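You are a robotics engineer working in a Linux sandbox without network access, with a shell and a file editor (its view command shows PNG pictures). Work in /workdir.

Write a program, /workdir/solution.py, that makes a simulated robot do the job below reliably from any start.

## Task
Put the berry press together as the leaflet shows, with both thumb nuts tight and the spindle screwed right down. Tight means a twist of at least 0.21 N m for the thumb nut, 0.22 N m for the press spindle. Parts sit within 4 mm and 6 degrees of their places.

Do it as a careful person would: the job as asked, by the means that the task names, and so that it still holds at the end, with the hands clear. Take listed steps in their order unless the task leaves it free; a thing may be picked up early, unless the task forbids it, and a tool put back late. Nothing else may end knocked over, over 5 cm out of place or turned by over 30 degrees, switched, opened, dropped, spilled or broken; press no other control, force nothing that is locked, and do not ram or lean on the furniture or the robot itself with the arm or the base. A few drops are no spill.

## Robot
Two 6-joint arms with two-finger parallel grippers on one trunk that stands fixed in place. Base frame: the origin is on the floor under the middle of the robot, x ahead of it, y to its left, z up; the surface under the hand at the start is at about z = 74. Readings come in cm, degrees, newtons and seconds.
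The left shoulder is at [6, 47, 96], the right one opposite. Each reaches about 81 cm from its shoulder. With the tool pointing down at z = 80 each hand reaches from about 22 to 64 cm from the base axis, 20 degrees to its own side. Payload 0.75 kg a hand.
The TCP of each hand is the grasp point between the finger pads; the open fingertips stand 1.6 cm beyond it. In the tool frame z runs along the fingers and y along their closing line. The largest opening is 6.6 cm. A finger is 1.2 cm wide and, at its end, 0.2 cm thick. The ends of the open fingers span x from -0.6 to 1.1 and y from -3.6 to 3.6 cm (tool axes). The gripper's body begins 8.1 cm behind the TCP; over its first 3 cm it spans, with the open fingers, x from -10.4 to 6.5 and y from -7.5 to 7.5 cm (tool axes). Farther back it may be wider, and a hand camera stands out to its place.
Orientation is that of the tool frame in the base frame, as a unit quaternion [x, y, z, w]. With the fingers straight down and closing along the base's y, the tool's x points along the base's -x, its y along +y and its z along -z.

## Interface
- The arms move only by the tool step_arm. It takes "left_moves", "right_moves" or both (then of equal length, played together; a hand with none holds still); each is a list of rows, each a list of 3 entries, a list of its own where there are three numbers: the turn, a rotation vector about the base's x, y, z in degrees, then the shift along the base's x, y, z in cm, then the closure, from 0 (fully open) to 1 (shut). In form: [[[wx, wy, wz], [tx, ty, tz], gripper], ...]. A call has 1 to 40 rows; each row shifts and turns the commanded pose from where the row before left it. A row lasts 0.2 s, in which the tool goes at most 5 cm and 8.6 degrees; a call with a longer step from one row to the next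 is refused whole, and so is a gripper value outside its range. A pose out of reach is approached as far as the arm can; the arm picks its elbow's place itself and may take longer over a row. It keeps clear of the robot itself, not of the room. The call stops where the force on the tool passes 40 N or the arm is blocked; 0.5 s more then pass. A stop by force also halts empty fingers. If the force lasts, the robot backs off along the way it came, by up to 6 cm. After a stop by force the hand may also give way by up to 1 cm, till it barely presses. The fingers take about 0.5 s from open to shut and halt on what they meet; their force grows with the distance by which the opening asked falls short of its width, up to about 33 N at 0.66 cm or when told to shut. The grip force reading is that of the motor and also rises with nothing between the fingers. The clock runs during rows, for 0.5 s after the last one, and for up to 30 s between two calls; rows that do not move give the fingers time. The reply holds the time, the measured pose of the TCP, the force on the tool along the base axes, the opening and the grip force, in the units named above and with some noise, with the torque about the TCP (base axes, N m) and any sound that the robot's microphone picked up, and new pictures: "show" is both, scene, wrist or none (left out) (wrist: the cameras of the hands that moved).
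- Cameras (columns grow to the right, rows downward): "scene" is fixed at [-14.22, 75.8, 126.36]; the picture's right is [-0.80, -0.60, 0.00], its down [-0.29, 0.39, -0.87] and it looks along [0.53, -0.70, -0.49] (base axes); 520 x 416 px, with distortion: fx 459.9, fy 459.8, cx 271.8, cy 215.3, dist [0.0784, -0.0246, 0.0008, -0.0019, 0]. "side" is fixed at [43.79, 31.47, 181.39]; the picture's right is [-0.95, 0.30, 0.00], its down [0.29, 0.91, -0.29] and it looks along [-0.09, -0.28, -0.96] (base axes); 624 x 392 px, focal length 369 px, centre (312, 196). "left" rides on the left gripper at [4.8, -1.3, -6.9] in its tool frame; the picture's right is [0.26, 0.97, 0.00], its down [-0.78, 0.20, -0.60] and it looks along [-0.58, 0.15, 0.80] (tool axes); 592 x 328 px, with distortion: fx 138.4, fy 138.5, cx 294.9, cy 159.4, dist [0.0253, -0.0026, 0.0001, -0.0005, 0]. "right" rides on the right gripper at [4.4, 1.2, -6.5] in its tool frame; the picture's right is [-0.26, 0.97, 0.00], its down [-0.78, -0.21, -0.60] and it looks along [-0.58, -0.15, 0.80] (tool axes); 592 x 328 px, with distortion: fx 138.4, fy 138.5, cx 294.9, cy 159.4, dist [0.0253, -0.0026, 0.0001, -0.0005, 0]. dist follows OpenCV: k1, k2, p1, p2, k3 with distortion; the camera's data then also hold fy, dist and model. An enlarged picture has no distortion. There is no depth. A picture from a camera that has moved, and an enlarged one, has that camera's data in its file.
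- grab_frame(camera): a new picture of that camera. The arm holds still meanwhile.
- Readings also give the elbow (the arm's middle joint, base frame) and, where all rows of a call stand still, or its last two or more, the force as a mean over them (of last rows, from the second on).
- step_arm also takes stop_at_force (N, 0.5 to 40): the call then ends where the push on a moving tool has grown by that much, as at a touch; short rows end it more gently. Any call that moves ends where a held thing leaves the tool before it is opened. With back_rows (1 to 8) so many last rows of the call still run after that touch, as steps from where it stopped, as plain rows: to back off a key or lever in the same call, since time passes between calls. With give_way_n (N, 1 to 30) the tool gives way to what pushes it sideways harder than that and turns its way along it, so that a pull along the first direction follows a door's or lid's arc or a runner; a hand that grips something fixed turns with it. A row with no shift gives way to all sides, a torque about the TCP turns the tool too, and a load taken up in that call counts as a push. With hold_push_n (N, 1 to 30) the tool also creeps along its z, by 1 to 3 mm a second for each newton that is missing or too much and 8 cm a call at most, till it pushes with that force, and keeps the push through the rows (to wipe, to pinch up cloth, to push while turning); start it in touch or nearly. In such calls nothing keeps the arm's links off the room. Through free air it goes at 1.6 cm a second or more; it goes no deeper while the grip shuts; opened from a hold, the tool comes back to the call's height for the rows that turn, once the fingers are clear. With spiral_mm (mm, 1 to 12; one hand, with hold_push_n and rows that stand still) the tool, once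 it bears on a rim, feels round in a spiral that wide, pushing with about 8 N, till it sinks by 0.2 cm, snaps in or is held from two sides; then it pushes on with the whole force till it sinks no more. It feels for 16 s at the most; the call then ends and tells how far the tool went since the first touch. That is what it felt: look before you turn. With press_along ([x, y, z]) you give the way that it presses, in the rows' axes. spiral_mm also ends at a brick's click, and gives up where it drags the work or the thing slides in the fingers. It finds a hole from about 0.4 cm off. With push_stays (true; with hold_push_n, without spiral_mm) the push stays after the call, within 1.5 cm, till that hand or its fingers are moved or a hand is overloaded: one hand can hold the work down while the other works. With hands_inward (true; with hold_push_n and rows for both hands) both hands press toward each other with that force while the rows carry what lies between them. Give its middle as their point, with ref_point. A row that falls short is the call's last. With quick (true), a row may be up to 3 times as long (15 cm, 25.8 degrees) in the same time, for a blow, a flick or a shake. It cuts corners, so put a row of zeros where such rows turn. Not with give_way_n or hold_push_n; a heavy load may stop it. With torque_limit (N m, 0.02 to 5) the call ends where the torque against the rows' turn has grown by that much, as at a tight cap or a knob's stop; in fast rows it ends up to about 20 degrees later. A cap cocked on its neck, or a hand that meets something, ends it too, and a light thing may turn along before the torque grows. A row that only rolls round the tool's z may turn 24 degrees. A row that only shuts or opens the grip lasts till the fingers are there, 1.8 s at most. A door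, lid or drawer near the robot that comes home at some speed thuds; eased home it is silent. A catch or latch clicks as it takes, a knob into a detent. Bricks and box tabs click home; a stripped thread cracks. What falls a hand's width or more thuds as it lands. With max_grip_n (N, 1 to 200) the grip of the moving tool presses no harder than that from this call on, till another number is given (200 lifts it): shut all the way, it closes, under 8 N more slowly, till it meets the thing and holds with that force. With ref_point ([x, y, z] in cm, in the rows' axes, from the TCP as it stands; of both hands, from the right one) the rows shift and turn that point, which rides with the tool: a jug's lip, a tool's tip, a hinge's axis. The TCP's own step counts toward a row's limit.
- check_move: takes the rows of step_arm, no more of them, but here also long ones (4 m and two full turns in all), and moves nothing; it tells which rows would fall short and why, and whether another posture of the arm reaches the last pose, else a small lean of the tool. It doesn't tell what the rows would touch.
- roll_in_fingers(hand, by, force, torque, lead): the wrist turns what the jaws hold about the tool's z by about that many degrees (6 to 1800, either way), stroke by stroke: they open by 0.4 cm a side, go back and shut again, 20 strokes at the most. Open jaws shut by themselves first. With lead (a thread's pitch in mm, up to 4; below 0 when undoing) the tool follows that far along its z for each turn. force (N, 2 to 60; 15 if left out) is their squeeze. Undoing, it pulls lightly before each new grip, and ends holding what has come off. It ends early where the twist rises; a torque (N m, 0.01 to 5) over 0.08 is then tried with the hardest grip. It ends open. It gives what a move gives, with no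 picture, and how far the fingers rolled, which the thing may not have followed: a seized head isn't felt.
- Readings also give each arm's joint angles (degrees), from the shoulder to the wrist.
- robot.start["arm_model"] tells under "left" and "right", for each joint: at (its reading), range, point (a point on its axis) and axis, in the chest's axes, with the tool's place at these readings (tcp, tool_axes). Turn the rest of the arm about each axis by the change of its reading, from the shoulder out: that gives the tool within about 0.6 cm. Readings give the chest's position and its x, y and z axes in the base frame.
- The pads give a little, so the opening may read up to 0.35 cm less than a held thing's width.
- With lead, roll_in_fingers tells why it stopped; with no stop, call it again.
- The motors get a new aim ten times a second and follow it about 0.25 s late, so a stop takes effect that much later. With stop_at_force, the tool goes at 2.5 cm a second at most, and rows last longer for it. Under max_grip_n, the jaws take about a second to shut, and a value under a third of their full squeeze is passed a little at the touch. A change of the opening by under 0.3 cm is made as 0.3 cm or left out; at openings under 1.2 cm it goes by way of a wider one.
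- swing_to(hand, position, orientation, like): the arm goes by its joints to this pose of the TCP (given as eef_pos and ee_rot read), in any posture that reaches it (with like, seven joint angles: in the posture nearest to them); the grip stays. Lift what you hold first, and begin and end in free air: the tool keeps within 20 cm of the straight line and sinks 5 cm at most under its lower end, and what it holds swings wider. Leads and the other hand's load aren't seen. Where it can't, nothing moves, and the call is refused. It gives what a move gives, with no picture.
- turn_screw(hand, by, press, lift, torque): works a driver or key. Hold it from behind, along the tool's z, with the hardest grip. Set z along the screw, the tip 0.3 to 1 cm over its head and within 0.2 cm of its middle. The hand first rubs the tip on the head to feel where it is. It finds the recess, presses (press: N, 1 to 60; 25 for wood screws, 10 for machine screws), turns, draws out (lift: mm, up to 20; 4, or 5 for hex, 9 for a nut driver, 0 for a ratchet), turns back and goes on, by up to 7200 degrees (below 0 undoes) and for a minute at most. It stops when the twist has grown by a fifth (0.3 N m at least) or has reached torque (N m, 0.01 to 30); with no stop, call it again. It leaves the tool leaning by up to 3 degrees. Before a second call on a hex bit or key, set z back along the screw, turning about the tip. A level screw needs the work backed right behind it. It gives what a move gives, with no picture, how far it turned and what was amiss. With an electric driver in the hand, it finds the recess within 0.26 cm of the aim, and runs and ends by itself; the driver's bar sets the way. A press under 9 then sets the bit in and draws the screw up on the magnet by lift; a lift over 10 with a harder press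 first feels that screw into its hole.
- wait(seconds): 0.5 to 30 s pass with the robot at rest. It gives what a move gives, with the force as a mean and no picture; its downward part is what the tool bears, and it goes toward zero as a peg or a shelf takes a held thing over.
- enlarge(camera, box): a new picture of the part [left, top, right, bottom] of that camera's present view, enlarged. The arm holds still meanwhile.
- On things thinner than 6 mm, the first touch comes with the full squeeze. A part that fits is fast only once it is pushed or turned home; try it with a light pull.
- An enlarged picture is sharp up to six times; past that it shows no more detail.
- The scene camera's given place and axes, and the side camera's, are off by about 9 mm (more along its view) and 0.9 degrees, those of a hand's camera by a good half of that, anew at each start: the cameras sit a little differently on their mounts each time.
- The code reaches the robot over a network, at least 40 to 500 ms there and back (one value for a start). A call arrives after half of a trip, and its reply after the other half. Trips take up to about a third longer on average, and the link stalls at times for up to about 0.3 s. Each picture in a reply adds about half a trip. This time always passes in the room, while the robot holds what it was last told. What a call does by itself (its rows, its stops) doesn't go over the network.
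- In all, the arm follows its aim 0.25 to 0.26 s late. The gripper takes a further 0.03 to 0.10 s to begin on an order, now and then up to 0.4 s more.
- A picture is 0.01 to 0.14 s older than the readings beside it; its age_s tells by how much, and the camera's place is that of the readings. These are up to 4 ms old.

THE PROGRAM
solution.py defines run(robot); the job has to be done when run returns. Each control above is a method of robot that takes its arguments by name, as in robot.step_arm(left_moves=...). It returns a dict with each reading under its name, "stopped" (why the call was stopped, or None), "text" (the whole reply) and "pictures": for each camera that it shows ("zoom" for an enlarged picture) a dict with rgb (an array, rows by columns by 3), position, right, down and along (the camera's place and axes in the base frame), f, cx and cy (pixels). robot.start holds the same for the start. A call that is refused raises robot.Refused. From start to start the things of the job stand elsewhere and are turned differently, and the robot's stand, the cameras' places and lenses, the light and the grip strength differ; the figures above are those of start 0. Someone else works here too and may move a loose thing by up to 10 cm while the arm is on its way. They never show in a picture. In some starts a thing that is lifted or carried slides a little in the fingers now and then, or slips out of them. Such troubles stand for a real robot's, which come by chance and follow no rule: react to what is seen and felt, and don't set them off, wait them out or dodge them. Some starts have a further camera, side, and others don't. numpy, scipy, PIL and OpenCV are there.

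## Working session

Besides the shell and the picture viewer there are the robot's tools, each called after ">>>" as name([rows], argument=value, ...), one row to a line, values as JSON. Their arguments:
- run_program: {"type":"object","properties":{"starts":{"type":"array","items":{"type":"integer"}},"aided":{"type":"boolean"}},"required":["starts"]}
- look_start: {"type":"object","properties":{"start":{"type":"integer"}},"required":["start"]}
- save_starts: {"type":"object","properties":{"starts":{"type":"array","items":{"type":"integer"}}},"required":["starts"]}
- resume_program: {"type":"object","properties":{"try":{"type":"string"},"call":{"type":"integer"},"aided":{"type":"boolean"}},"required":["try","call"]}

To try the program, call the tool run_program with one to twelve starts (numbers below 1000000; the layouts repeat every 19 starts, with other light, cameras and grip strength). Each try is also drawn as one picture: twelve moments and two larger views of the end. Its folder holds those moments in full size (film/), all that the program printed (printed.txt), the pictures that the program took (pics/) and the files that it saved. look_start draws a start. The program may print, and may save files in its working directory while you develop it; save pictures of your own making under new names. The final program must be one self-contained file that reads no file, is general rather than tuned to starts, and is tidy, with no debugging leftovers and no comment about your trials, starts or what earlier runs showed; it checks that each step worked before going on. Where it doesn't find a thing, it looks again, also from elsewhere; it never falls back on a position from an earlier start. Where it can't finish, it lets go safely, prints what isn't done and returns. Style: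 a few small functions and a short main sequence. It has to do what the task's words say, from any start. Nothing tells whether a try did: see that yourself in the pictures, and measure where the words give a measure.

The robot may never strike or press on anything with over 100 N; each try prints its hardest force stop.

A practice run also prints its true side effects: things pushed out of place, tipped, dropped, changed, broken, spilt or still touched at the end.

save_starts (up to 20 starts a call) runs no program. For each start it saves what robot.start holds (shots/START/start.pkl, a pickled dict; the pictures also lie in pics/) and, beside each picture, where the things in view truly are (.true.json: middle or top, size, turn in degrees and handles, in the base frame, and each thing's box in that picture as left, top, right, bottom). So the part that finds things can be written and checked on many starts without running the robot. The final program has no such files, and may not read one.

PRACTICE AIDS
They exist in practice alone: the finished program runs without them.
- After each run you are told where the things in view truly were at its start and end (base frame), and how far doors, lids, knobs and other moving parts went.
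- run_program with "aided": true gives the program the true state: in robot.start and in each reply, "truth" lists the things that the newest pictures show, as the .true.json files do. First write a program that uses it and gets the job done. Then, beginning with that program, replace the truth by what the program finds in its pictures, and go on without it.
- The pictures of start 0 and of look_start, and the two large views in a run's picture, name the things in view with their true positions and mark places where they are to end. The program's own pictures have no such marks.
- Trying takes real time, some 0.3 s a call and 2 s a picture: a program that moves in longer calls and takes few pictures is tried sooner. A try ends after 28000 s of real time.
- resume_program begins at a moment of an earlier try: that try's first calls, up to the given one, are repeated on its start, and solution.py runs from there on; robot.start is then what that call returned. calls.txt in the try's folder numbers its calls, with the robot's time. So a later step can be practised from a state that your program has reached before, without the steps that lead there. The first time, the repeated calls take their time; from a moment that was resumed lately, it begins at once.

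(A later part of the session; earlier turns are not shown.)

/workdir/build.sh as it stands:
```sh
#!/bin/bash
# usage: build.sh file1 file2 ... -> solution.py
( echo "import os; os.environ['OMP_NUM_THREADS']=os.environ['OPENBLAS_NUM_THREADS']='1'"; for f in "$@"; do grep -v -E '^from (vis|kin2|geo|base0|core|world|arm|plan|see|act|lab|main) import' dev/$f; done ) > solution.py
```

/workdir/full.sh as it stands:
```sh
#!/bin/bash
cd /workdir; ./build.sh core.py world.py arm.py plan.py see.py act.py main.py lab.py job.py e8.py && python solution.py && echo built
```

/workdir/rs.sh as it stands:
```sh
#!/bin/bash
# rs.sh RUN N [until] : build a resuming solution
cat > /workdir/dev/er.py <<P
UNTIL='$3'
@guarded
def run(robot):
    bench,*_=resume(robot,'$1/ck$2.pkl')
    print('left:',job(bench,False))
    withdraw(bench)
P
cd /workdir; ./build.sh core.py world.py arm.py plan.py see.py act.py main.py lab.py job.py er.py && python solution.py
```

```bash
cd /workdir/dev; cat act.py main.py
```

```text
from see import *


# ------------------------------------------------------------------ getting about, and finding things

PARKED = np.array([0, -5, 90, 0, 80, 0.])
LOOKOUTS = [(-12, 18, 0), (-9, -14, 0), (-12, -28, 0), (4, -30, 0), (-14, -5, 0), (-8, -40, 0), (-8, 40, 0), (5, 25, 0), (10, 0, 0)]
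FAINT = 0.3  # with less support than this a part isn't where it is believed to be


def park(bench, hand):
    if norm(hand.read - PARKED) > 10:
        hand.follow(route(hand, PARKED, bench.cloud(hand.load)))


def travel(bench, hand, tool):
    """Takes a hand to a pose, or to somewhat above it where it is too narrow to go there without a look. The other hand makes way."""
    park(bench, bench.hands[hand is bench.hands[0]])
    cloud, rises = bench.cloud(hand.load), np.arange(0, 9, 1.)
    tools = nudge(tool, np.outer(rises, [0, 0, 1, 0, 0, 0]))
    worth = np.minimum(clearance(hand, tools, cloud), 2) - rises / 15 - 2 * np.isinf(hand.strain(tools))
    hand.follow(route(hand, hand.joints_for(tools[worth.argmax()]), cloud))


def get_bearings(bench):
    """Calibrates each hand's camera on its fingers, and finds all cameras' places from the board."""
    for hand in bench.hands:
        views = [hand.picture()]
        bench.calibrate(views)
        for opening in (1.5, 3.5):
            hand.open_to(opening)
            views.append(hand.picture(carry(hand.pose, grid([-1, 1.5], [-2.5, 2.5], [-3, 2]))))
        bench.calibrate(views)
        hand.open_to(WIDEST)
        bench.look(hand)
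    for hand in bench.hands:
        park(bench, hand)
    bench.set_eye()
    bench.lookouts = list(LOOKOUTS)


def missing(bench):
    return [kind for kind in (HOOP, BEAM, RAM, POST, STAVE, SPINDLE, NUT) for _ in range(len(bench.seats[kind]) - sum(part.kind is kind for part in bench.parts))]


def view_from_above(bench, target, distance, slant=0):
    """Brings the nearer hand's camera over a place; returns that hand, or None if neither gets there."""
    for hand in sorted(bench.hands, key=lambda hand: norm(carry(hand.stand, hand.shoulder) - target)):
        tool = viewpoint(hand, target, distance, bench.cloud(), slant)
        if tool is not None:
            travel(bench, hand, tool)
            return hand


def survey(bench):
    """Looks from one lookout after another till all parts are known."""
    while bench.lookouts and missing(bench):
        hand = view_from_above(bench, bench.lookouts.pop(0), 30, RNG.uniform(0, 35) * bool(bench.mishaps))
        if hand:
            bench.search(hand, missing(bench))


def forget(bench, part):
    """Gives a part up as lost, to be sought around where it was last."""
    x, y, _ = part.middle
    bench.parts.remove(part)
    bench.lost.append(part)
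    bench.lookouts = [(x + dx, y + dy, 0) for dx, dy in ((0, 0), (-7, 0), (7, 0), (0, -9), (0, 9))] + LOOKOUTS


# ------------------------------------------------------------------ handling

def take_hold(bench, hop):
    """Brings the fingers round the part, as the pictures show it, and shuts them, which centres and squares it."""
    def tool(back=0):
        return backed(part.kind, part.pose @ hop.grasp, back)

    hand, part, pinch = hop.hand, hop.part, shift(PAD_X, 0, 1)
    height = hover_height(part.kind, part.pose, tool())
    if hand.opening > hop.width + PLAY + 0.3:
        hand.open_to(hop.width + PLAY)
    travel(bench, hand, tool(height))
    if hand.opening < hop.width + PLAY - 0.15:
        hand.open_to(hop.width + PLAY)
    fixed = hop.source.rise or part.seat
    part.loosen(spread(0.05 if fixed else 0.25, 1))
    for _ in range(3):
        if bench.look(hand, part) < (FAINT if fixed else max(FAINT, 0.55 - 0.1 * bench.mishaps)) and part is not bench.base:
            forget(bench, part)
            raise Mishap(f'the {part.kind.name} is not where it was')
        if part.strayed_from(hop.source.pose) > 2:
            raise Mishap(f'the {part.kind.name} lies otherwise than planned')
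        off = hand.off(tool(height))
        hand.move(tool(height), 0.25)
        if off < 1.2:
            break
    hand.hop = hop
    hand.move(tool(), 0.2, pace=0.8)
    hand.open_to(0, tool())
    if abs(hand.opening - hop.width + 0.15) > 0.35:
        raise Mishap(f'the fingers missed the {part.kind.name}')
    x, _, z, _, swing, _ = gap(shift(), inv(hand.pose @ pinch) @ tool() @ pinch)
    return pinch @ shift(x, 0, z) @ ry(swing) @ inv(hop.grasp @ pinch)


def pick_up(bench, hop):
    hand, part = hop.hand, hop.part
    hand.hold, hand.load, part.doubt = take_hold(bench, hop), part, 0
    part.loosen(spread((0.15, 0.05, 0.15), (2, 2, 1.5), inv(hand.hold) @ shift(PAD_X, 0, 1)))
    hand.follow(hand.line(shift(z=hop.source.rise + 2) @ hand.pose, pace=0.8), free=not hop.source.rise)


def let_go(hand):
    """Opens the fingers and takes them clear."""
    hop, hand.hop, hand.load = hand.hop, None, None
    hand.open_to(max(hop.width + PLAY, hand.opening))
    hand.follow(hand.line(backed(hop.part.kind, hand.pose, hover_height(hop.part.kind, hop.part.pose, hand.pose)), pace=0.8))


def watch_load(bench, hop):
    """Finds how the load lies in the fingers, and where its spot is."""
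    hand, part = hop.hand, hop.part
    part.loosen(spread((0.1, 0.02, 0.1), (0.7, 2, 0.5), inv(hand.hold) @ shift(PAD_X, 0, 1)))
    bench.look(hand, part, carry(shift(z=hop.spot.rise) @ hop.spot.pose @ hop.turn, part.kind.model.corners * [1.3, 1.3, 0]))
    slid = gap(hop.grasp, inv(hand.hold))
    if (norm(slid[:3]) > 0.9 or norm(slid[3:]) > 10) and heights(hop)[1] > 0.33:
        hand.hop = hop._replace(grasp=inv(hand.hold))
        raise Mishap(f'the {part.kind.name} has slid in the fingers')


def heights(hop):
    """How far the lowest and the highest edge of the part's foot are over its spot."""
    over = (carry(hop.part.pose, hop.part.kind.foot) - carry(hop.spot.pose @ hop.turn, hop.part.kind.foot))[:, 2]
    return over.min(), over.max()


def sink(hand, bottom, step):
    """Goes down onto a pose in steps, so short that it never presses hard, till it is there or the load is held up."""
    while (before := hand.pose[2, 3] - bottom[2, 3]) > -0.1:
        wanted = min(step, max(before + 0.3, 0.6))
        hand.follow(hand.line(shift(z=before - wanted) @ bottom, pace=0.5), free=False)
        if before - hand.pose[2, 3] + bottom[2, 3] < 0.35 * wanted or hand.force[2] > 12:
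            break


def wiggle_down(hand, bottom):
    """Presses the load lightly on toward a pose, leading it round in small circles, so that it gets past an edge."""
    k, height = np.arange(1, 21)[:, None], hand.pose[2, 3] - bottom[2, 3]
    steps = np.cos(2 * np.pi * (k + [0, 1.25, 0, 0, 0, 0]) / [5, 5, 1, 1, 1, 7]) * [0.35, 0.35, 0, 0, 0, 1.8] * np.minimum(np.minimum(k / 5, 1), (20 - k) / 3)
    steps[:, 2:3] = height - min(1.7, height + 0.5) * np.minimum(k / 12, 1)
    hand.follow(hand.joints_for(nudge(bottom @ hand.hold, steps) @ inv(hand.hold)), free=False)


def lift_off(hop, height):
    """Lifts the load, if it is at its spot, till its foot is this far over that."""
    if norm((hop.part.pose - hop.spot.pose)[:2, 3]) < 3:
        hop.hand.follow(hop.hand.line(shift(z=max(height - heights(hop)[0], 0)) @ hop.hand.pose, pace=0.6), free=False)


def lower(bench, hop):
    """Lowers the load onto its spot. Where it is held up within, it is wiggled; where on the brim, it is lifted and aimed anew."""
    def tool(height, aside=(0, 0)):
        return shift(*aside, height) @ hop.spot.pose @ hop.turn @ inv(hand.hold)

    hand, rise = hop.hand, hop.spot.rise
    travel(bench, hand, tool(rise + 4))
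    watch_load(bench, hop)
    for attempt in range(6):
        aside, step = RNG.standard_normal(2) * 0.025 * min(attempt, 4), np.clip(rise / 4, 0.8, 2)
        if heights(hop)[0] > rise:
            hand.move(tool(rise + 1.1), 0.25)
            watch_load(bench, hop)
            hand.move(tool(rise + 0.45, aside), 0.09 if rise else 0.3, pace=0.5)
            hand.follow(hand.line(tool(rise - 0.4, aside), pace=0.4), free=False)
        sink(hand, tool(0, aside), step)
        if 0.3 < heights(hop)[1] < rise - 0.6:
            wiggle_down(hand, tool(0))
            sink(hand, tool(0), step)
        bench.base.loosen(sliding(0.1))
        watch_load(bench, hop)
        low, high = heights(hop)
        if high < 0.33:
            return
        lift_off(hop, rise + 1 if high > rise - 0.6 else low + 0.8 * (attempt % 2))
    raise Mishap(f'the {hop.part.kind.name} does not go down')


def put_down(bench, hop):
    """Lowers the load, lets it go, and looks where it has come to rest."""
    hand, part = hop.hand, hop.part
    hand.hop = hop
    lower(bench, hop)
    let_go(hand)
    part.pose, part.doubt = hop.spot.pose @ hop.turn, 0
    part.loosen(spread((0.1, 0.1, 0.2), 2))
    if bench.look(hand, part) < FAINT:
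        forget(bench, part)


def put_away(bench, hop):
    """Puts down a load after a mishap: at first where it was to go, else on a free spot, at the worst just as it hangs."""
    part, cloud = hop.part, bench.cloud(hop.part)
    lift_off(hop, hop.spot.rise + 2)
    hanging = part.kind.grounded(shift(*-part.pose[:3, 3]) @ part.pose)
    onward = bench.mishaps < 3 and plan_onward(bench, hop, [hop.spot])
    onward = onward or plan_onward(bench, hop, parking(bench, part, cloud)) or plan_onward(bench, hop, free_places(bench, part.kind, hanging, cloud))
    put_down(bench, onward or hop._replace(spot=hop.source, turn=shift()))


def free_hands(bench):
    """After a mishap: gives up what fell, puts down what is still held, and takes the fingers clear."""
    for hand in bench.hands:
        hop = hand.hop
        if hand.load and hand.opening < hop.width - 0.55:
            if hop.spot and norm((hop.part.pose - hop.spot.pose)[:2, 3]) < 1.5:
                hop.part.pose = hop.spot.pose @ hop.turn
            forget(bench, hop.part)
        elif hand.load and hop.spot:
            put_away(bench, hop)
        if hand.hop:
            let_go(hand)


# ------------------------------------------------------------------ the steps of the job; each is repeated till it tells that it is done

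def shift_part(bench, parts, goals):
    """Makes the first hop of the way of one of these parts to one of the goals."""
    hop = plan(bench, parts, goals, whim=min(bench.mishaps, 3))
    if not hop:
        forget(bench, parts[0])
        raise Mishap(f'no grasp is found for the {parts[0].kind.name}')
    pick_up(bench, hop)
    put_down(bench, hop)


def set_aside(bench, part, way=np.zeros((0, 2))):
    """Moves a part to a free place. A beam on its side is let go half turned back, so that it comes to lie flat."""
    rest = BEAM.grounded(ry(45)) if part.kind is BEAM and lean(part.pose) > 60 else part.kind.parks[0][0]
    shift_part(bench, [part], free_places(bench, part.kind, rest, np.vstack([bench.cloud(part), np.c_[way, np.ones(len(way))]])))


def make_room(bench):
    """Clears the base's way."""
    _, blockers, swept = way_in(bench)
    if blockers:
        set_aside(bench, blockers[0], swept)
    return not blockers


def slide_base(bench, place, within):
    """Pulls or pushes the base toward a place."""
    base = bench.base
    if norm(place - base.pose[:2, 3]) < within:
        return True
    hop, way = plan_slide(bench, place)
    if not hop:
        raise Mishap('no grasp is found for the base')
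    take_hold(bench, hop)
    start = hop.hand.pose
    hop.hand.haul(way)
    bench.adjust(base, np.r_[carry(inv(base.pose), hop.hand.pose[:3, 3]) - carry(inv(base.pose), start[:3, 3]), 0, 0, 0] * [1, 1, 0, 0, 0, 0])
    base.stray = np.zeros(6)
    base.loosen(sliding(0.7))
    let_go(hop.hand)
    bench.look(hop.hand, base)


def fill(bench, kind, seat):
    """Brings a part of this kind into its seat."""
    parts = bench.loose(kind)
    for part in parts:
        step = gap(seat.pose, kind.nearest(part.pose, seat.pose) if seat.turns is None else part.pose)
        if norm(step[:2]) < 0.35 and -3 < step[2] < 0.35 and norm(step[3:5 + (seat.turns is None)]) < 5:
            part.seat = seat
            return True
    if not parts:
        bench.lookouts = list(LOOKOUTS)
        raise Mishap(f'no {kind.name} is to be seen')
    if kind is BEAM and lean(parts[0].pose) > 60:
        set_aside(bench, parts[0])
    else:
        shift_part(bench, parts, [seat])


def turn_once(bench, part):
    """One clockwise stroke on a nut or the spindle. Tells after how many degrees the twist stopped it, if it did."""
    hop, angle = plan_stroke(bench, part)
    if not hop:
        raise Mishap(f'no grasp is found to turn the {part.kind.name}')
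    hand, (pitch, end) = hop.hand, THREADS[part.kind]
    hand.hold, hand.load = take_hold(bench, hop), part
    pace = 7.5 if part.pose[2, 3] > end + 0.25 else 5
    hand.carry_load()
    start, axis = hand.pose, shift(*part.pose[:3, 3])
    tools = [axis @ shift(z=-pitch * a / 360) @ rz(-a) @ inv(axis) @ start for a in np.r_[2, np.arange(pace, angle + 1, pace)]]
    stopped = hand.follow(hand.joints_for(np.array(tools)), free=False, torque_limit=0.33)
    turned = (10 - heading(hand.pose @ inv(start))) % 360 - 10
    let_go(hand)
    part.loosen(spread(0.1, (1, 1, 5)))
    bench.base.loosen(sliding(0.15))
    return turned if stopped else None


def tighten(bench, kind, seat, stops):
    """Turns on till the part is right down, and two strokes in a row have ended at the twist's limit, the second at once."""
    part = next((part for part in bench.parts if part.seat is seat), None)
    if not part:
        fill(bench, kind, seat)
        return False
    stops.append(turn_once(bench, part))
    return len(stops) > 1 and None not in stops[-2:] and stops[-1] < 40 and part.pose[2, 3] < THREADS[kind][1] + 0.3


def persist(bench, step, *args):
    bench.mishaps = 0
    for _ in range(45):
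        try:
            free_hands(bench)
            survey(bench)
            if step(bench, *args):
                return True
        except bench.troubles as mishap:
            bench.mishaps += 1
            print('Trying again:', mishap)
            if bench.mishaps > 7:
                break
    return False
from act import *


# ------------------------------------------------------------------ the job

def steps(bench):
    """What is to be done, in the leaflet's order: each step's name, function and arguments."""
    yield 'clearing the way for the base', make_room
    for stop in way_in(bench)[0]:
        yield 'drawing the base within reach', slide_base, stop, 1.2
    for kind in SEATS:
        for seat in filling_order(bench, kind):
            yield f'fitting a {kind.name}', fill, kind, seat
            if kind in THREADS:
                yield f'tightening a {kind.name}', tighten, kind, seat, []
    yield 'pushing the base back to its place', slide_base, np.zeros(2), 4


def withdraw(bench):
    """Puts down whatever is held, and takes both hands away."""
    for _ in range(4):
        try:
            free_hands(bench)
            for hand in bench.hands:
                park(bench, hand)
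            return
        except bench.troubles as mishap:
            print('While withdrawing:', mishap)
    for hand in bench.hands:
        hand.open_to(WIDEST)


def run(robot):
    bench = Bench(robot)
    get_bearings(bench)
    failed = next((name for name, *step in steps(bench) if not persist(bench, *step)), None)
    withdraw(bench)
    print(f'Not done: {failed}, and all that comes after it.' if failed else 'The press is put together.')
```

```bash
cd /workdir/dev; cat lab.py job.py full.sh rs.sh build.sh lg.sh m.sh
```

```text
from main import *
import pickle,time,os,sys,functools,traceback
np.set_printoptions(precision=2,suppress=True,linewidth=220)
KINDS={k.name:k for k in [*SEATS,BASE]}; KIND={'oak stave':STAVE,'basket hoop':HOOP,'press ram':RAM,'hollow post':POST,'press beam':BEAM,'thumb nut':NUT,'press spindle':SPINDLE}
BASES={0:(45,7),7:(45,7),10:(45,7),1:(45,2),11:(45,2),2:(50,-8),3:(40,-8),15:(40,-8),4:(40,2),5:(40,2),8:(40,2),6:(55,-3),9:(45,-13),16:(45,-13),12:(45,-3),13:(45,-3),14:(55,2),17:(55,2),18:(45,-8)}
class L: n=0; t=0; truth=[]; robot=None; bench=None; k=0; f=None; start=0; last={}
def log(*a):
    if L.f is None: L.f=open('log.txt','a')
    print(f'[{L.n} {L.t:.0f}s]',*a,file=L.f,flush=True)
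class Rec:
    def __init__(s,robot):
        s.r=robot; s.start=robot.start; s.Refused=robot.Refused; L.robot=s; L.truth=robot.start.get('truth',[])
        L.start=int(os.getcwd().split('start')[-1])
    def __getattr__(s,n):
        f=getattr(s.r,n)
        def g(**k):
            r=f(**k); L.n+=1; L.t=r.get('t',L.t); L.truth=r.get('truth') or L.truth
            if 't' in r: L.last=r
            if r.get('stopped'): log('STOPPED',r['stopped'])
            for line in r.get('text','').split('\n'):
                if 'sound' in line.lower() or 'heard' in line.lower(): log('SOUND',line)
            return r
        return g
def true_of(part):
    T=L.truth['things'] if isinstance(L.truth,dict) else L.truth
    c=[(np.array(t['centre'])-[*BASES[L.start%19],75.2]-part.middle,t) for t in T if KIND.get(t['name']) is part.kind and 'centre' in t]
    if not c: return ''
    d,t=min(c,key=lambda x:norm(x[0])); return f"true-est {d} tilt {t['tilt']} yaw {t['yaw']}"
class Pk(pickle.Pickler):
    def persistent_id(s,o):
        if isinstance(o,Kind): return ('kind',o.name)
        if o is L.robot and o is not None: return ('robot',)
        if isinstance(o,type) and issubclass(o,Exception): return ('exc',o is Mishap)
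class Up(pickle.Unpickler):
    def persistent_load(s,p): return KINDS[p[1]] if p[0]=='kind' else (Mishap if p[1] or not L.robot else L.robot.Refused) if p[0]=='exc' else L.robot
    def find_class(s,m,n): return globals()[n] if n in globals() and not m.startswith(('numpy','scipy')) else super().find_class(m,n)
class Box: pass
def dump(o,name):
    mod=sys.modules.setdefault(Bench.__module__,Box())
    for c in (Bench,Eye,Hand,Part,View,Spot,Hop,Edges): setattr(mod,c.__name__,c)
    with open(name,'wb') as f: Pk(f).dump(o)
def load(name): return Up(open(name,'rb')).load()
def checkpoint(bench,*more): dump((L.n,bench,*more),f'ck{L.n}.pkl'); log('CHECKPOINT')
def draw(bench,view,wanted=None,s=1):
    sc=bench.scene(view); e=view.outline(sc,wanted if wanted is not None else range(1,len(GROUND)+len(bench.parts)+2),4)
    im=cv2.resize(np.clip(view.rgb,0,255).astype(np.uint8),None,fx=s,fy=s,interpolation=cv2.INTER_CUBIC)
    if len(e.point):
        _,miss,w=view.match(e,4)
        for p,m,ww in zip((view.project(e.point)+.5)*s-.5,miss,w):
            cv2.circle(im,(int(round(p[0])),int(round(p[1]))),1 if s>1 or view.f[0]>200 else 0,(0,255,0) if abs(m)<max(1.2,view.f[0]/250) and ww>.3 else (255,0,0),-1)
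    return im
def wrap(owner,name,after=None,before=None):
    f=globals()[name] if owner is None else getattr(owner,name)
    @functools.wraps(f)
    def g(*a,**k):
        pre=before(*a,**k) if before else None
        r=f(*a,**k)
        if after: after(r,pre,*a,**k)
        return r
    if owner is None: globals()[name]=g
    else: setattr(owner,name,g)
SEEN=[]
def snap(bench,tag=''):
    os.makedirs('ov',exist_ok=True)
    if SEEN:
        im=np.hstack([cv2.resize(x,(x.shape[1]*328//x.shape[0],328),interpolation=cv2.INTER_AREA) for x in (draw(bench,v) for v in SEEN[-3:])]); cv2.putText(im,f'{L.n} {tag}',(5,322),0,.5,(255,255,0),1)
        cv2.imwrite(f'ov/{L.n:04d}.jpg',im[...,::-1])
    SEEN.clear()
def slim(v):
    import copy
    w=copy.copy(v); w.maps={}; w.rgb=np.clip(v.rgb+.5,0,255).astype(np.uint8); return w
def keep(bench,views,*more):
    os.makedirs('st',exist_ok=True)
    for h in (*bench.hands,bench.eye): h.lens.rgb=None; h.lens.valid=None
    dump((bench,[slim(v) for v in views],*more),f'st/{L.n:04d}.pkl')
def restore(name):
    b,views,*more=load(name)
    for v in views: v.rgb=v.rgb.astype(np.float32)
    return (b,views,*more)
def instrument():
    for c in Hand,Eye: wrap(c,'picture',lambda r,pre,*a,**k:SEEN.append(r))
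    wrap(Bench,'set_eye',lambda r,pre,b:(log(f'eye q{r:.2f}',gap(pre,b.eye.pose),gap(shift(),b.base.pose)),keep(b,SEEN[-3:]),snap(b)),lambda b:b.eye.pose)
    def looked(r,pre,b,hand,part=None,*a,**k):
        if not part: r=0
        log(f'look {hand.side[0]} b{b.bearing:.2f} q{r:.2f} hand',gap(pre[0],hand.pose),*([part.kind.name,gap(pre[1],part.pose),'at',part.middle,f'lean {lean(part.pose):.1f}',true_of(part)] if part else []),'base',gap(shift(),b.base.pose)[[0,1,5]])
        keep(b,SEEN[-3:],b.parts.index(part) if part else None); snap(b,f'q{r:.2f}')
    wrap(Bench,'look',looked,lambda b,hand,part=None,*a,**k:(hand.pose,part.pose if part else None))
    def ident(r,pre,b,views,kind):
        view=views[0]
        if r[1] is None or len(views)<2: return
        log(f'identify {kind.name} q{r[0]:.2f}',r[1].middle,f'lean {lean(r[1].pose):.0f}',true_of(r[1])); keep(b,views,kind)
        b.parts.append(r[1]); os.makedirs('ov',exist_ok=True); cv2.imwrite(f'ov/{L.n:04d}i.jpg',np.hstack([cv2.resize(x,(x.shape[1]*328//x.shape[0],328)) for x in (draw(b,v,[b.index(r[1])]) for v in views)])[...,::-1]); b.parts.pop()
    wrap(Bench,'identify',ident)
    wrap(Bench,'pin',lambda r,pre,b,t,v,w,wi,en:log(f'pin {t.side if t in b.hands else t.kind.name} q{r:.2f}',gap(pre,t.pose)) if wi and (r<.35 or norm(gap(pre,t.pose)[:3])>1) else 0,lambda b,t,*a:t.pose)
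    def fol(r,pre,h,path,*a,**k):
        log(f'  follow {len(path)} miss',gap(h.tool_at(path[-1]),h.pose),'F',h.force.round(1),'M',h.torque,'lead',h.lead[1:3],*(['foot',h.load.pose[:3,3]] if h.load else []))
    wrap(Hand,'follow',fol)
    wrap(Hand,'haul',lambda r,pre,h,way:log('HAUL',way,gap(pre,h.pose),'F',h.force.round(1),h.opening),lambda h,*a:h.pose)
    wrap(Hand,'send',lambda r,pre,h,rows,*a,**k:log('   send',h.pose[:3,3],'F',h.force.round(1),h.opening) if len(rows)==3 else 0)
    wrap(Hand,'open_to',lambda r,pre,h,o,*a,**k:log(f'  open {o:.2f} -> {h.opening} F{L.last[h.side+"_grasp_force"]}',gap(pre,h.pose)),lambda h,*a,**k:h.pose)
    def planned(r,pre,b,parts,goals,*a,**k):
        log('PLAN',parts[0].kind.name,*((r.part.middle,r.hand.side,r.width,f'tilt {180-lean(r.part.pose@r.grasp):.0f}>{180-lean((r.spot.pose@r.turn)@r.grasp):.0f} to',(r.spot.pose@r.turn)[:3,3],r.hand.joints_for((r.spot.pose@r.turn)@r.grasp).round()) if r else ['NONE']))
    wrap(None,'plan',planned)
    wrap(None,'plan_stroke',lambda r,pre,b,p:log('STROKE',p.kind.name,p.pose[:3,3],r[1],*([r[0].hand.side,f'tilt {180-lean(r[0].grasp):.0f}'] if r[0] else [])))
    wrap(None,'turn_once',lambda r,pre,b,p:log('TURNED',r))
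    wrap(None,'forget',lambda r,pre,b,p:log('FORGET',p.kind.name,p.middle,true_of(p)))
    init=Mishap.__init__
    Mishap.__init__=lambda s,*a:(init(s,*a),log('MISHAP',*a))[0]
def resume(robot,path):
    Rec(robot); L.n,*r=load('/workdir/runs/'+path); return r
def guarded(f):
    @functools.wraps(f)
    def g(robot):
        instrument()
        try: f(robot)
        except SystemExit: pass
        except Exception: t=traceback.format_exc(); log(t); print('CRASH',t[-350:])
    return g
def job(bench,fresh=True):
    begun=any(p.seat for p in bench.parts); moved=norm(bench.base.pose[:2,3])>1
    for name,step,*a in steps(bench):
        if not fresh:
            if step is make_room and (begun or moved) or name.startswith('drawing') and begun: continue
            if step is fill and any(p.seat is a[1] for p in bench.parts): continue
            if step is tighten and a[0] is NUT and sum(p.kind is NUT and bool(p.seat) for p in bench.parts)==2 and all(p.pose[2,3]<15.15 for p in bench.parts if p.kind is NUT): continue
        if step is fill and a[0].name==UNTIL: return 'until'
        if not persist(bench,step,*a): return namecat: full.sh: No such file or directory
cat: rs.sh: No such file or directory
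cat: build.sh: No such file or directory
cat: lg.sh: No such file or directory
cat: m.sh: No such file or directory
```

```bash
cd /workdir; tail -n 30 full.sh rs.sh build.sh lg.sh m.sh dev/e8.py dev/job.py; ls runs | tail -12; df -h /workdir | tail -1; free -m
```

```text
==> full.sh <==
#!/bin/bash
cd /workdir; ./build.sh core.py world.py arm.py plan.py see.py act.py main.py lab.py job.py e8.py && python solution.py && echo built

==> rs.sh <==
#!/bin/bash
# rs.sh RUN N [until] : build a resuming solution
cat > /workdir/dev/er.py <<P
UNTIL='$3'
@guarded
def run(robot):
    bench,*_=resume(robot,'$1/ck$2.pkl')
    print('left:',job(bench,False))
    withdraw(bench)
P
cd /workdir; ./build.sh core.py world.py arm.py plan.py see.py act.py main.py lab.py job.py er.py && python solution.py

==> build.sh <==
#!/bin/bash
# usage: build.sh file1 file2 ... -> solution.py
( echo "import os; os.environ['OMP_NUM_THREADS']=os.environ['OPENBLAS_NUM_THREADS']='1'"; for f in "$@"; do grep -v -E '^from (vis|kin2|geo|base0|core|world|arm|plan|see|act|lab|main) import' dev/$f; done ) > solution.py

==> lg.sh <==
#!/bin/bash
# lg.sh run from to : compact log
awk -v a=$2 -v b=$3 '{n=substr($1,2)+0; if(n>=a&&n<=b)print}' runs/$1/log.txt | sed 's/ M \[[^]]*\]//; s/  */ /g; s/\[ /[/g; s/ \]/]/g; s/ hand \[[^]]*\]//; s/ lead \[[^]]*\]//; s/\(miss \[[^ ]* [^ ]* [^ ]*\)[^]]*/\1/; s/ [0-9]*s\]/]/; s/\([^0-9]\)0\./\1./g; s/follow/f/' | grep -v ' open ' | cut -c1-200

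==> m.sh <==
#!/bin/bash
# m.sh run pattern cols [scale] : montage of overlays
python - "$@" <<'P'
import sys,glob,cv2; sys.path.insert(0,'/workdir/dev'); from ld import mont
fs=[]
for p in sys.argv[2].split(','): fs+=sorted(glob.glob(f'/workdir/runs/{sys.argv[1]}/ov/{p.zfill(4) if p.isdigit() else p}.jpg'))
print([f.split('/')[-1][:-4] for f in fs]); mont([cv2.imread(f) for f in fs],int(sys.argv[3]),rgb=False,s=float(sys.argv[4]) if len(sys.argv)>4 else 1)
P

==> dev/e8.py <==
UNTIL=None
@guarded
def run(robot):
    bench=Bench(Rec(robot)); get_bearings(bench)
    print('left:',job(bench))
    withdraw(bench)
    import resource; log('RSS',resource.getrusage(0).ru_maxrss//1024)

==> dev/job.py <==
def job(bench,fresh=True):
    begun=any(p.seat for p in bench.parts); moved=norm(bench.base.pose[:2,3])>1
    for name,step,*a in steps(bench):
        if not fresh:
            if step is make_room and (begun or moved) or name.startswith('drawing') and begun: continue
            if step is fill and any(p.seat is a[1] for p in bench.parts): continue
            if step is tighten and a[0] is NUT and sum(p.kind is NUT and bool(p.seat) for p in bench.parts)==2 and all(p.pose[2,3]<15.15 for p in bench.parts if p.kind is NUT): continue
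        if step is fill and a[0].name==UNTIL: return 'until'
        if not persist(bench,step,*a): return name
035_start23
036_start23
036_start28
036_start36
037_start41
037_start46
037_start47
037_start50
037_start52
037_start54
037_start55
037_start56
/dev/vda        252G   16G   66G  20% /
               total        used        free      shared  buff/cache   available
Mem:            3984         383        3213          13         634        3600
Swap:              0           0           0
```

```bash
cd /workdir; awk -F'[][ ]' '$2>=1290 && $2<=1400' runs/037_start52/log.txt | cut -c1-230 | head -90
```

```text
[1290 2080s] look l b0.46 q0.73 hand [-0.21 -0.02 -0.01 -0.11  0.16 -0.07] base [-0.45  0.83  0.    0.01  0.02 -0.42] at [-11.47   2.39   8.19] lean 0.1  base [-10.07   2.52   4.76]
[1290 2080s] PLAN base [-11.47   2.39   8.19] left 0.0 tilt 38>38 to [-5.22  1.3  -0.01] [-56.  50.  88.  69.  30. 122.]
[1291 2085s]   follow 3 miss [-0.03  0.05 -0.1   0.39  0.3  -0.05] F [ 4.  -8.9 -4.8] M [0.01 0.05 0.13] lead [-1.04  0.38]
[1294 2085s] look l b0.63 q0.73 hand [-0.17  0.05 -0.07 -0.11  0.17 -0.07] base [ 0.01 -0.   -0.    0.02 -0.02  0.03] at [-11.46   2.39   8.18] lean 0.1  base [-10.07   2.51   4.79]
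[1295 2088s]    send [-19.45   6.44   9.6 ] F [-1.5  2.8  1.2] 0.81
[1295 2088s]   follow 1 miss [ 0.02  0.04  0.01  0.14  0.19 -0.28] F [-1.5  2.8  1.2] M [0.1  0.01 0.21] lead [ 0.27 -0.15]
[1296 2091s]   follow 10 miss [-0.1   0.04 -0.14  0.14  0.05  0.23] F [-0.  -1.4  3.3] M [ 0.1  -0.08  0.17] lead [0.59 0.38]
[1297 2092s]   open 0.00 -> 0.0 F25.5 [ 0.11 -0.04 -0.01 -0.18  0.02 -0.6 ]
[1298 2094s]    send [-16.63   8.27   2.67] F [-4.6  5.9  2.1] 0.0
[1299 2095s]    send [-16.57   8.08   1.88] F [-9.8 11.9  4.5] 0.0
[1300 2096s]    send [-16.57   8.03   1.61] F [-17.2  17.7   4.8] 0.0
[1301 2097s]    send [-16.5    8.07   1.54] F [-23.1  25.2   5.4] 0.0
[1302 2098s]    send [-15.12   7.66   2.32] F [-15.1  14.7   1.5] 0.0
[1303 2100s]    send [-15.27   6.99   2.35] F [-20.1  23.8   5.4] 0.0
[1304 2101s]    send [-14.86   6.39   2.29] F [-21.   22.    4.5] 0.0
[1305 2102s]    send [-14.11   6.02   2.32] F [-20.7  22.3   5.6] 0.0
[1306 2103s]    send [-13.61   5.46   2.16] F [-20.4  22.5   5.7] 0.0
[1306 2103s] HAUL [ 3.62 -3.45  0.  ] [ 3.45 -3.34 -0.04 -1.21  0.16  1.23] F [-20.4  22.5   5.7] 0.0
[1307 2105s]   open 0.80 -> 0.81 F0.0 [-0.11 -0.05 -0.13 -0.29  0.14 -0.1 ]
[1308 2108s]   follow 11 miss [ 0.11 -0.08  0.08 -0.17 -0.16 -0.16] F [ 0.2  0.8 -6. ] M [-0.1  -0.04 -0.19] lead [-1.18 -0.68]
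[1311 2108s] look l b0.53 q0.74 hand [-0.2  -0.01 -0.04 -0.18  0.22 -0.14] base [-0.42  0.83  0.   -0.01  0.03 -0.62] at [-8.43 -0.11  8.19] lean 0.1  base [-7.04  0.    4.17]
[1311 2108s] PLAN base [-8.43 -0.11  8.19] right 0.0 tilt 30>30 to [-2.04  0.   -0.01] [  48.   56.   72.  -10.   26. -160.]
[1312 2113s]   open 0.80 -> 0.78 F0.0 [-0.2  -0.01 -0.15  0.08  0.36  0.12]
[1313 2121s]   follow 36 miss [-0.29  0.15  0.03  0.38  0.06 -0.19] F [ 6.  -0.2  1.8] M [ 0.13 -0.22  0.  ] lead [-0.66  0.16]
[1314 2129s]   follow 34 miss [-0.08 -0.1  -0.48 -0.05 -0.32 -0.01] F [1.  0.8 3.2] M [-0.19  0.18 -0.08] lead [0.61 0.45]
[1317 2129s] look r b0.63 q0.73 hand [ 0.01 -0.07  0.03 -0.39  0.42 -0.26] base [-0.01  0.04  0.01  0.04  0.04  0.05] at [-8.44 -0.07  8.2 ] lean 0.1  base [-7.05  0.04  4.21]
[1318 2132s]    send [-14.4   -6.02  10.2 ] F [-3.2 -3.7  2.6] 0.78
[1318 2132s]   follow 1 miss [-0.09 -0.12 -0.26 -0.3   0.42  0.05] F [-3.2 -3.7  2.6] M [-0.14  0.14 -0.04] lead [ 0.66 -0.05]
[1319 2135s]   follow 10 miss [ 0.09  0.08  0.1   0.4  -0.03 -0.2 ] F [1.3 1.3 3.6] M [-0.14  0.13 -0.14] lead [0.73 0.51]
[1320 2136s]   open 0.00 -> 0.0 F26.1 [-0.09 -0.03 -0.05 -0.21  0.1   0.56]
[1321 2137s]    send [-13.72  -5.17   3.34] F [-5.7 -7.6  3.2] 0.0
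[1322 2138s]    send [-13.61  -4.84   3.18] F [-20.8 -25.1  21.3] 0.0
[1323 2139s] STOPPED stopped in row 2 (right hand): the force on the tool passed its limit at 40 N (the readings are from after the stop); the commanded pose is now the measured one
[1323 2139s]    send [-13.7   -4.69   3.27] F [-1.1 -0.2  0. ] 0.0
[1323 2139s] HAUL [3.88 3.16 0.01] [ 0.62  1.15  0.75  0.6   1.1  -1.3 ] F [-1.1 -0.2  0. ] 0.0
[1324 2141s]   open 0.80 -> 0.81 F0.0 [-0.06  0.05  0.03 -0.11 -0.18  0.21]
[1325 2144s]   follow 11 miss [ 0.1  -0.07  0.12  0.16 -0.4  -0.18] F [ 0.8  2.1 -5.8] M [-0.02 -0.09  0.05] lead [-1.26 -0.52]
[1328 2144s] pin base q0.66 [-0.64 -1.15 -0.01  0.02  0.02 -0.13]
[1328 2144s] look r b0.74 q0.76 hand [-0.07  0.11  0.07 -0.2  -0.    0.04] base [-0.61 -1.15 -0.   -0.   -0.01 -0.06] at [-8.43 -0.07  8.19] lean 0.1  base [-7.04  0.05  4.16]
[1328 2144s] PLAN base [-8.43 -0.07  8.19] right 0.0 tilt 30>30 to [-2.04  0.01 -0.01] [  48.   56.   72.  -11.   25. -160.]
[1329 2149s]   follow 3 miss [ 0.08 -0.23 -0.28 -0.49  0.45 -0.38] F [ 7.6 10.  -3.4] M [-0.14  0.19 -0.06] lead [-1.11  0.45]
[1332 2149s] look r b0.65 q0.73 hand [-0.1   0.11 -0.03 -0.05  0.05  0.03] base [-0.    0.01  0.    0.01  0.02  0.07] at [-8.43 -0.06  8.2 ] lean 0.1  base [-7.05  0.05  4.23]
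[1333 2152s]    send [-14.25  -6.01  10.42] F [1.1 1.4 3.1] 0.81
[1333 2152s]   follow 1 miss [ 0.06 -0.11 -0.05 -0.12  0.15  0.08] F [1.1 1.4 3.1] M [-0.16  0.2  -0.08] lead [0.57 0.47]
[1334 2155s]   follow 10 miss [-0.01 -0.12 -0.09 -0.05 -0.02 -0.07] F [0.4 0.5 3.6] M [-0.12  0.13 -0.07] lead [0.71 0.4 ]
[1335 2156s]   open 0.00 -> 0.0 F26.1 [-0.01  0.14  0.04  0.02 -0.04  0.37]
[1336 2157s]    send [-13.83  -5.09   3.26] F [-5.9 -6.7  2.5] 0.0
[1337 2159s] STOPPED stopped in row 3 (right hand): the force on the tool passed its limit at 40 N (the readings are from after the stop); the commanded pose is now the measured one
[1337 2159s]    send [-13.78  -4.67   3.2 ] F [2.4 3.5 1.1] 0.0
[1337 2159s] HAUL [3.88 3.16 0.01] [ 0.55  1.2   0.78  0.58  0.36 -0.99] F [2.4 3.5 1.1] 0.0
[1338 2160s]   open 0.80 -> 0.81 F0.1 [-0.04  0.03  0.02 -0.07  0.08  0.11]
[1339 2163s]   follow 11 miss [ 0.36  0.22  0.56  0.28 -0.16 -0.13] F [ 1.6  3.  -6. ] M [ 0.17 -0.16  0.09] lead [-1.36 -0.49]
[1342 2163s] pin base q0.66 [-0.57 -1.19 -0.01  0.03  0.01 -0.11]
[1342 2163s] look r b0.76 q0.72 hand [-0.08  0.05  0.11 -0.13 -0.01  0.05] base [-0.55 -1.21 -0.   -0.02 -0.01 -0.07] at [-8.43 -0.07  8.19] lean 0.1  base [-7.04  0.04  4.16]
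[1342 2163s] PLAN base [-8.43 -0.07  8.19] right 0.0 tilt 30>30 to [-2.04  0.01 -0.01] [  48.   56.   72.  -11.   25. -160.]
[1343 2168s]   follow 3 miss [ 0.08 -0.27 -0.28 -0.14  0.15  0.03] F [ 7.2  9.9 -4. ] M [-0.04  0.11 -0.04] lead [-1.2   0.37]
[1346 2168s] look r b0.67 q0.73 hand [-0.11  0.15 -0.01 -0.06 -0.04 -0.09] base [0.   0.01 0.   0.   0.   0.07] at [-8.43 -0.06  8.2 ] lean 0.1  base [-7.04  0.05  4.23]
[1347 2172s]    send [-14.2   -6.18  10.31] F [1.4 1.3 3.4] 0.81
[1347 2172s]   follow 1 miss [ 0.1  -0.29 -0.16 -0.38  0.08 -0.19] F [1.4 1.3 3.4] M [-0.16  0.16 -0.06] lead [0.63 0.51]
[1348 2173s]    send [-14.11  -5.76  10.65] F [ 0.  -0.2 -1.9] 0.81
[1348 2173s]   follow 1 miss [ 0.2   0.13  0.18  0.46 -0.4   0.09] F [ 0.  -0.2 -1.9] M [-0.17  0.22 -0.08] lead [-0.38 -0.22]
[1349 2174s]    send [-14.27  -5.86  10.49] F [ 3.5  4.3 -1.2] 0.81
[1349 2174s]   follow 1 miss [ 0.04  0.03  0.02  0.24  0.06 -0.18] F [ 3.5  4.3 -1.2] M [ 0.17 -0.2   0.05] lead [-0.4   0.25]
[1350 2177s]   follow 11 miss [-0.13 -0.08 -0.2  -0.08  0.33 -0.06] F [-0.3 -0.3  3.4] M [-0.19  0.16 -0.07] lead [0.68 0.29]
[1351 2178s]   open 0.00 -> 0.0 F25.9 [ 0.11 -0.04  0.06 -0.05 -0.37 -0.14]
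[1352 2180s]    send [-13.8   -5.23   3.16] F [-5.7 -7.6  2.8] 0.0
[1353 2181s] STOPPED stopped in row 3 (right hand): the force on the tool passed its limit at 40 N (the readings are from after the stop); the commanded pose is now the measured one
[1353 2181s]    send [-13.88  -4.86   3.11] F [-0.4  0.   0.8] 0.0
[1353 2181s] HAUL [3.88 3.16 0.  ] [ 0.46  1.14  0.77  0.13  0.64 -0.71] F [-0.4  0.   0.8] 0.0
[1354 2182s]   open 0.80 -> 0.81 F0.0 [-0.06  0.02  0.03  0.14 -0.06  0.02]
[1355 2185s]   follow 11 miss [ 0.19 -0.09  0.23  0.35 -0.2  -0.25] F [ 0.6  1.6 -6.4] M [ 0.15 -0.14  0.06] lead [-1.37 -0.63]
[1358 2185s] pin base q0.67 [-0.46 -1.17 -0.01 -0.   -0.   -0.08]
[1358 2185s] look r b0.74 q0.75 hand [-0.05  0.11  0.07 -0.14 -0.1   0.01] base [-0.45 -1.15 -0.   -0.   -0.02 -0.04] at [-8.42 -0.06  8.2 ] lean 0.1  base [-7.04  0.05  4.18]
[1358 2185s] PLAN base [-8.42 -0.06  8.2 ] right 0.0 tilt 30>30 to [-2.04  0.01 -0.  ] [  48.   56.   72.  -11.   25. -160.]
[1359 2191s]   follow 3 miss [-0.06 -0.2  -0.27 -0.45  0.34  0.04] F [ 7.1 10.2 -3.3] M [-0.19  0.09 -0.01] lead [-1.08  0.46]
[1362 2191s] look r b0.67 q0.74 hand [-0.08  0.15 -0.01 -0.08 -0.12 -0.13] base [-0.    0.   -0.    0.01  0.02  0.05] at [-8.42 -0.06  8.2 ] lean 0.1  base [-7.04  0.05  4.23]
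[1363 2194s]    send [-14.24  -6.    10.35] F [0.7 1.5 3.7] 0.81
[1363 2194s]   follow 1 miss [ 0.06 -0.1  -0.12 -0.18 -0.11  0.16] F [0.7 1.5 3.7] M [-0.13  0.14 -0.08] lead [0.68 0.52]
[1364 2197s]   follow 10 miss [-0.07 -0.16 -0.13 -0.14  0.28  0.14] F [-0.8 -1.4  4. ] M [-0.15  0.12 -0.11] lead [0.8  0.24]
[1365 2198s]   open 0.00 -> 0.0 F26.2 [ 0.23  0.07  0.15  0.27 -0.61 -0.11]
[1366 2199s]    send [-13.63  -5.28   3.31] F [-6.1 -8.5  2. ] 0.0
[1367 2201s] STOPPED stopped in row 3 (right hand): the force on the tool passed its limit at 43 N (the readings are from after the stop); the commanded pose is now the measured one
[1367 2201s]    send [-13.67  -4.86   3.21] F [-0.6  1.2  1.3] 0.0
[1367 2201s] HAUL [3.88 3.16 0.  ] [ 0.48  1.13  0.72  0.78  0.55 -1.02] F [-0.6  1.2  1.3] 0.0
[1368 2202s]   open 0.80 -> 0.81 F0.1 [ 0.02  0.03  0.05 -0.09 -0.15  0.07]
[1369 2205s]   follow 11 miss [ 0.31  0.03  0.4   0.36 -0.36 -0.13] F [ 1.   1.8 -6.3] M [ 0.14 -0.17  0.07] lead [-1.35 -0.59]
[1372 2205s] pin base q0.67 [-0.48 -1.14 -0.01  0.03 -0.01 -0.12]
[1372 2205s] look r b0.75 q0.74 hand [-0.08  0.12  0.06 -0.15 -0.09  0.03] base [-0.46 -1.14 -0.   -0.01 -0.02 -0.03] at [-8.41 -0.07  8.2 ] lean 0.1  base [-7.03  0.04  4.2 ]
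[1372 2205s] PLAN base [-8.41 -0.07  8.2 ] right 0.0 tilt 30>30 to [-2.03  0.01 -0.  ] [  48.   56.   72.  -11.   25. -160.]
[1373 2211s]   follow 3 miss [ 0.14 -0.19 -0.19 -0.37  0.23 -0.18] F [ 7.2  9.3 -4.1] M [ 0.05 -0.04  0.02] lead [-1.22  0.32]
```

```bash
cd /workdir; grep -E "HAUL" runs/037_start*/log.txt | awk -F: '{print $1": "$2$3}' | sed 's/runs.037_start//; s/.log.txt//; s/  */ /g' | awk '{n=substr($2,2)+0; if(n>900)print}' | awk '{c[$1]++; if(c[$1]<7 || c[$1]>36) print}' | cut -c1-170; ./m.sh 037_start52 '1317,1328,1294' 1
```

```text
50: [1226 2433s] HAUL [ 3.48 3.59 -0. ] [ 2.28 2.88 1.06 2.44 -0.03 -2.36] F [-2.2 -0.8 2.2] 0.0
50: [1246 2466s] HAUL [ 3.33 3.73 -0. ] [ 3.1 3.34 1.38 2.83 -0.11 -3.73] F [-3.9 -2.5 3.4] 0.0
52: [1285 2075s] HAUL [ 3.63 -3.43 -0. ] [ 3.92 -3.63 0.09 -1.22 0.04 1.24] F [-19.9 21.4 4.7] 0.0
52: [1306 2103s] HAUL [ 3.62 -3.45 0. ] [ 3.45 -3.34 -0.04 -1.21 0.16 1.23] F [-20.4 22.5 5.7] 0.0
52: [1323 2139s] HAUL [3.88 3.16 0.01] [ 0.62 1.15 0.75 0.6 1.1 -1.3 ] F [-1.1 -0.2 0. ] 0.0
52: [1337 2159s] HAUL [3.88 3.16 0.01] [ 0.55 1.2 0.78 0.58 0.36 -0.99] F [2.4 3.5 1.1] 0.0
52: [1353 2181s] HAUL [3.88 3.16 0. ] [ 0.46 1.14 0.77 0.13 0.64 -0.71] F [-0.4 0. 0.8] 0.0
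52: [1367 2201s] HAUL [3.88 3.16 0. ] [ 0.48 1.13 0.72 0.78 0.55 -1.02] F [-0.6 1.2 1.3] 0.0
52: [1864 2885s] HAUL [ 3.64 -3.43 -0.01] [ 3.44 -3.46 -0.1 -1.53 0.36 1.66] F [-21.6 22.8 5.2] 0.0
['1317', '1328', '1294']
```

View /tmp/a.png

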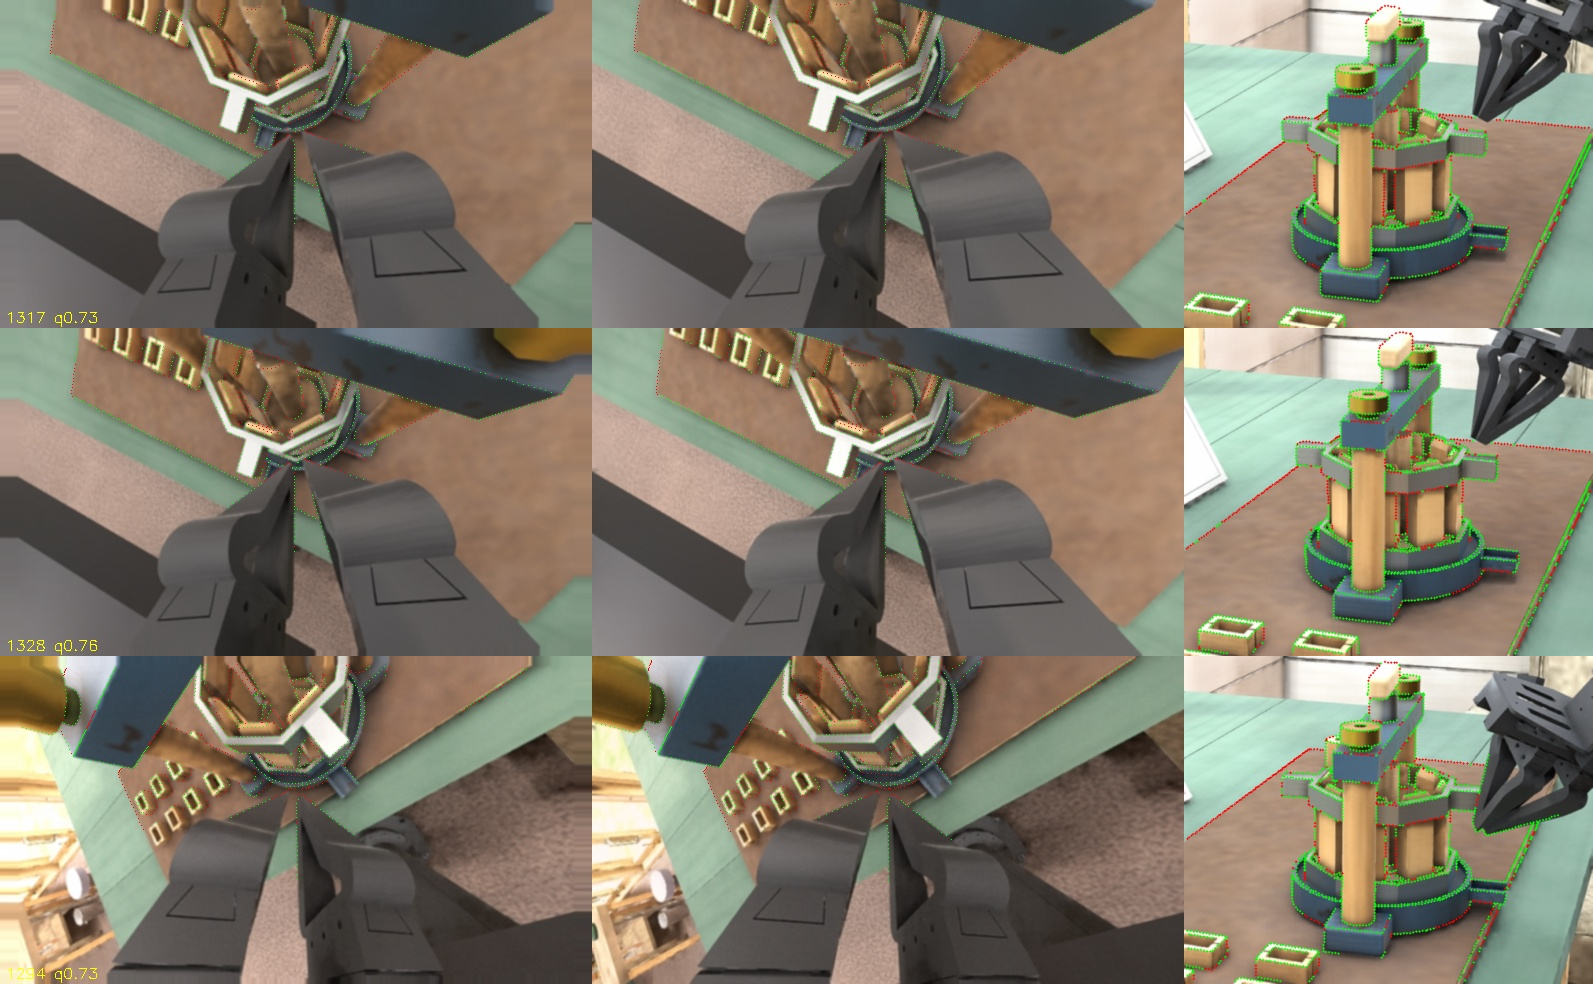

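```bash
cd /workdir; ls runs/037_start46 runs/037_start46/film runs/037_start55/film; ls runs/*.png 2>/dev/null | tail -3
```

```text
runs/037_start46:
calls.txt
ck101.pkl
ck1014.pkl
ck134.pkl
ck221.pkl
ck253.pkl
ck282.pkl
ck314.pkl
ck346.pkl
ck378.pkl
ck412.pkl
ck447.pkl
ck46.pkl
ck485.pkl
ck522.pkl
ck562.pkl
ck592.pkl
ck68.pkl
ck704.pkl
ck733.pkl
ck849.pkl
ck878.pkl
film
film.png
log.txt
ov
pics
printed.txt
solution.py
st

runs/037_start46/film:
00_0s.png
01_47s.png
02_98s.png
03_162s.png
04_270s.png
05_411s.png
06_667s.png
07_826s.png
08_1026s.png
09_1272s.png
10_1569s.png
11_1871s.png

runs/037_start55/film:
00_0s.png
01_77s.png
02_167s.png
03_317s.png
04_610s.png
05_835s.png
06_1038s.png
07_1429s.png
08_1966s.png
09_2416s.png
10_2824s.png
11_3295s.png
```

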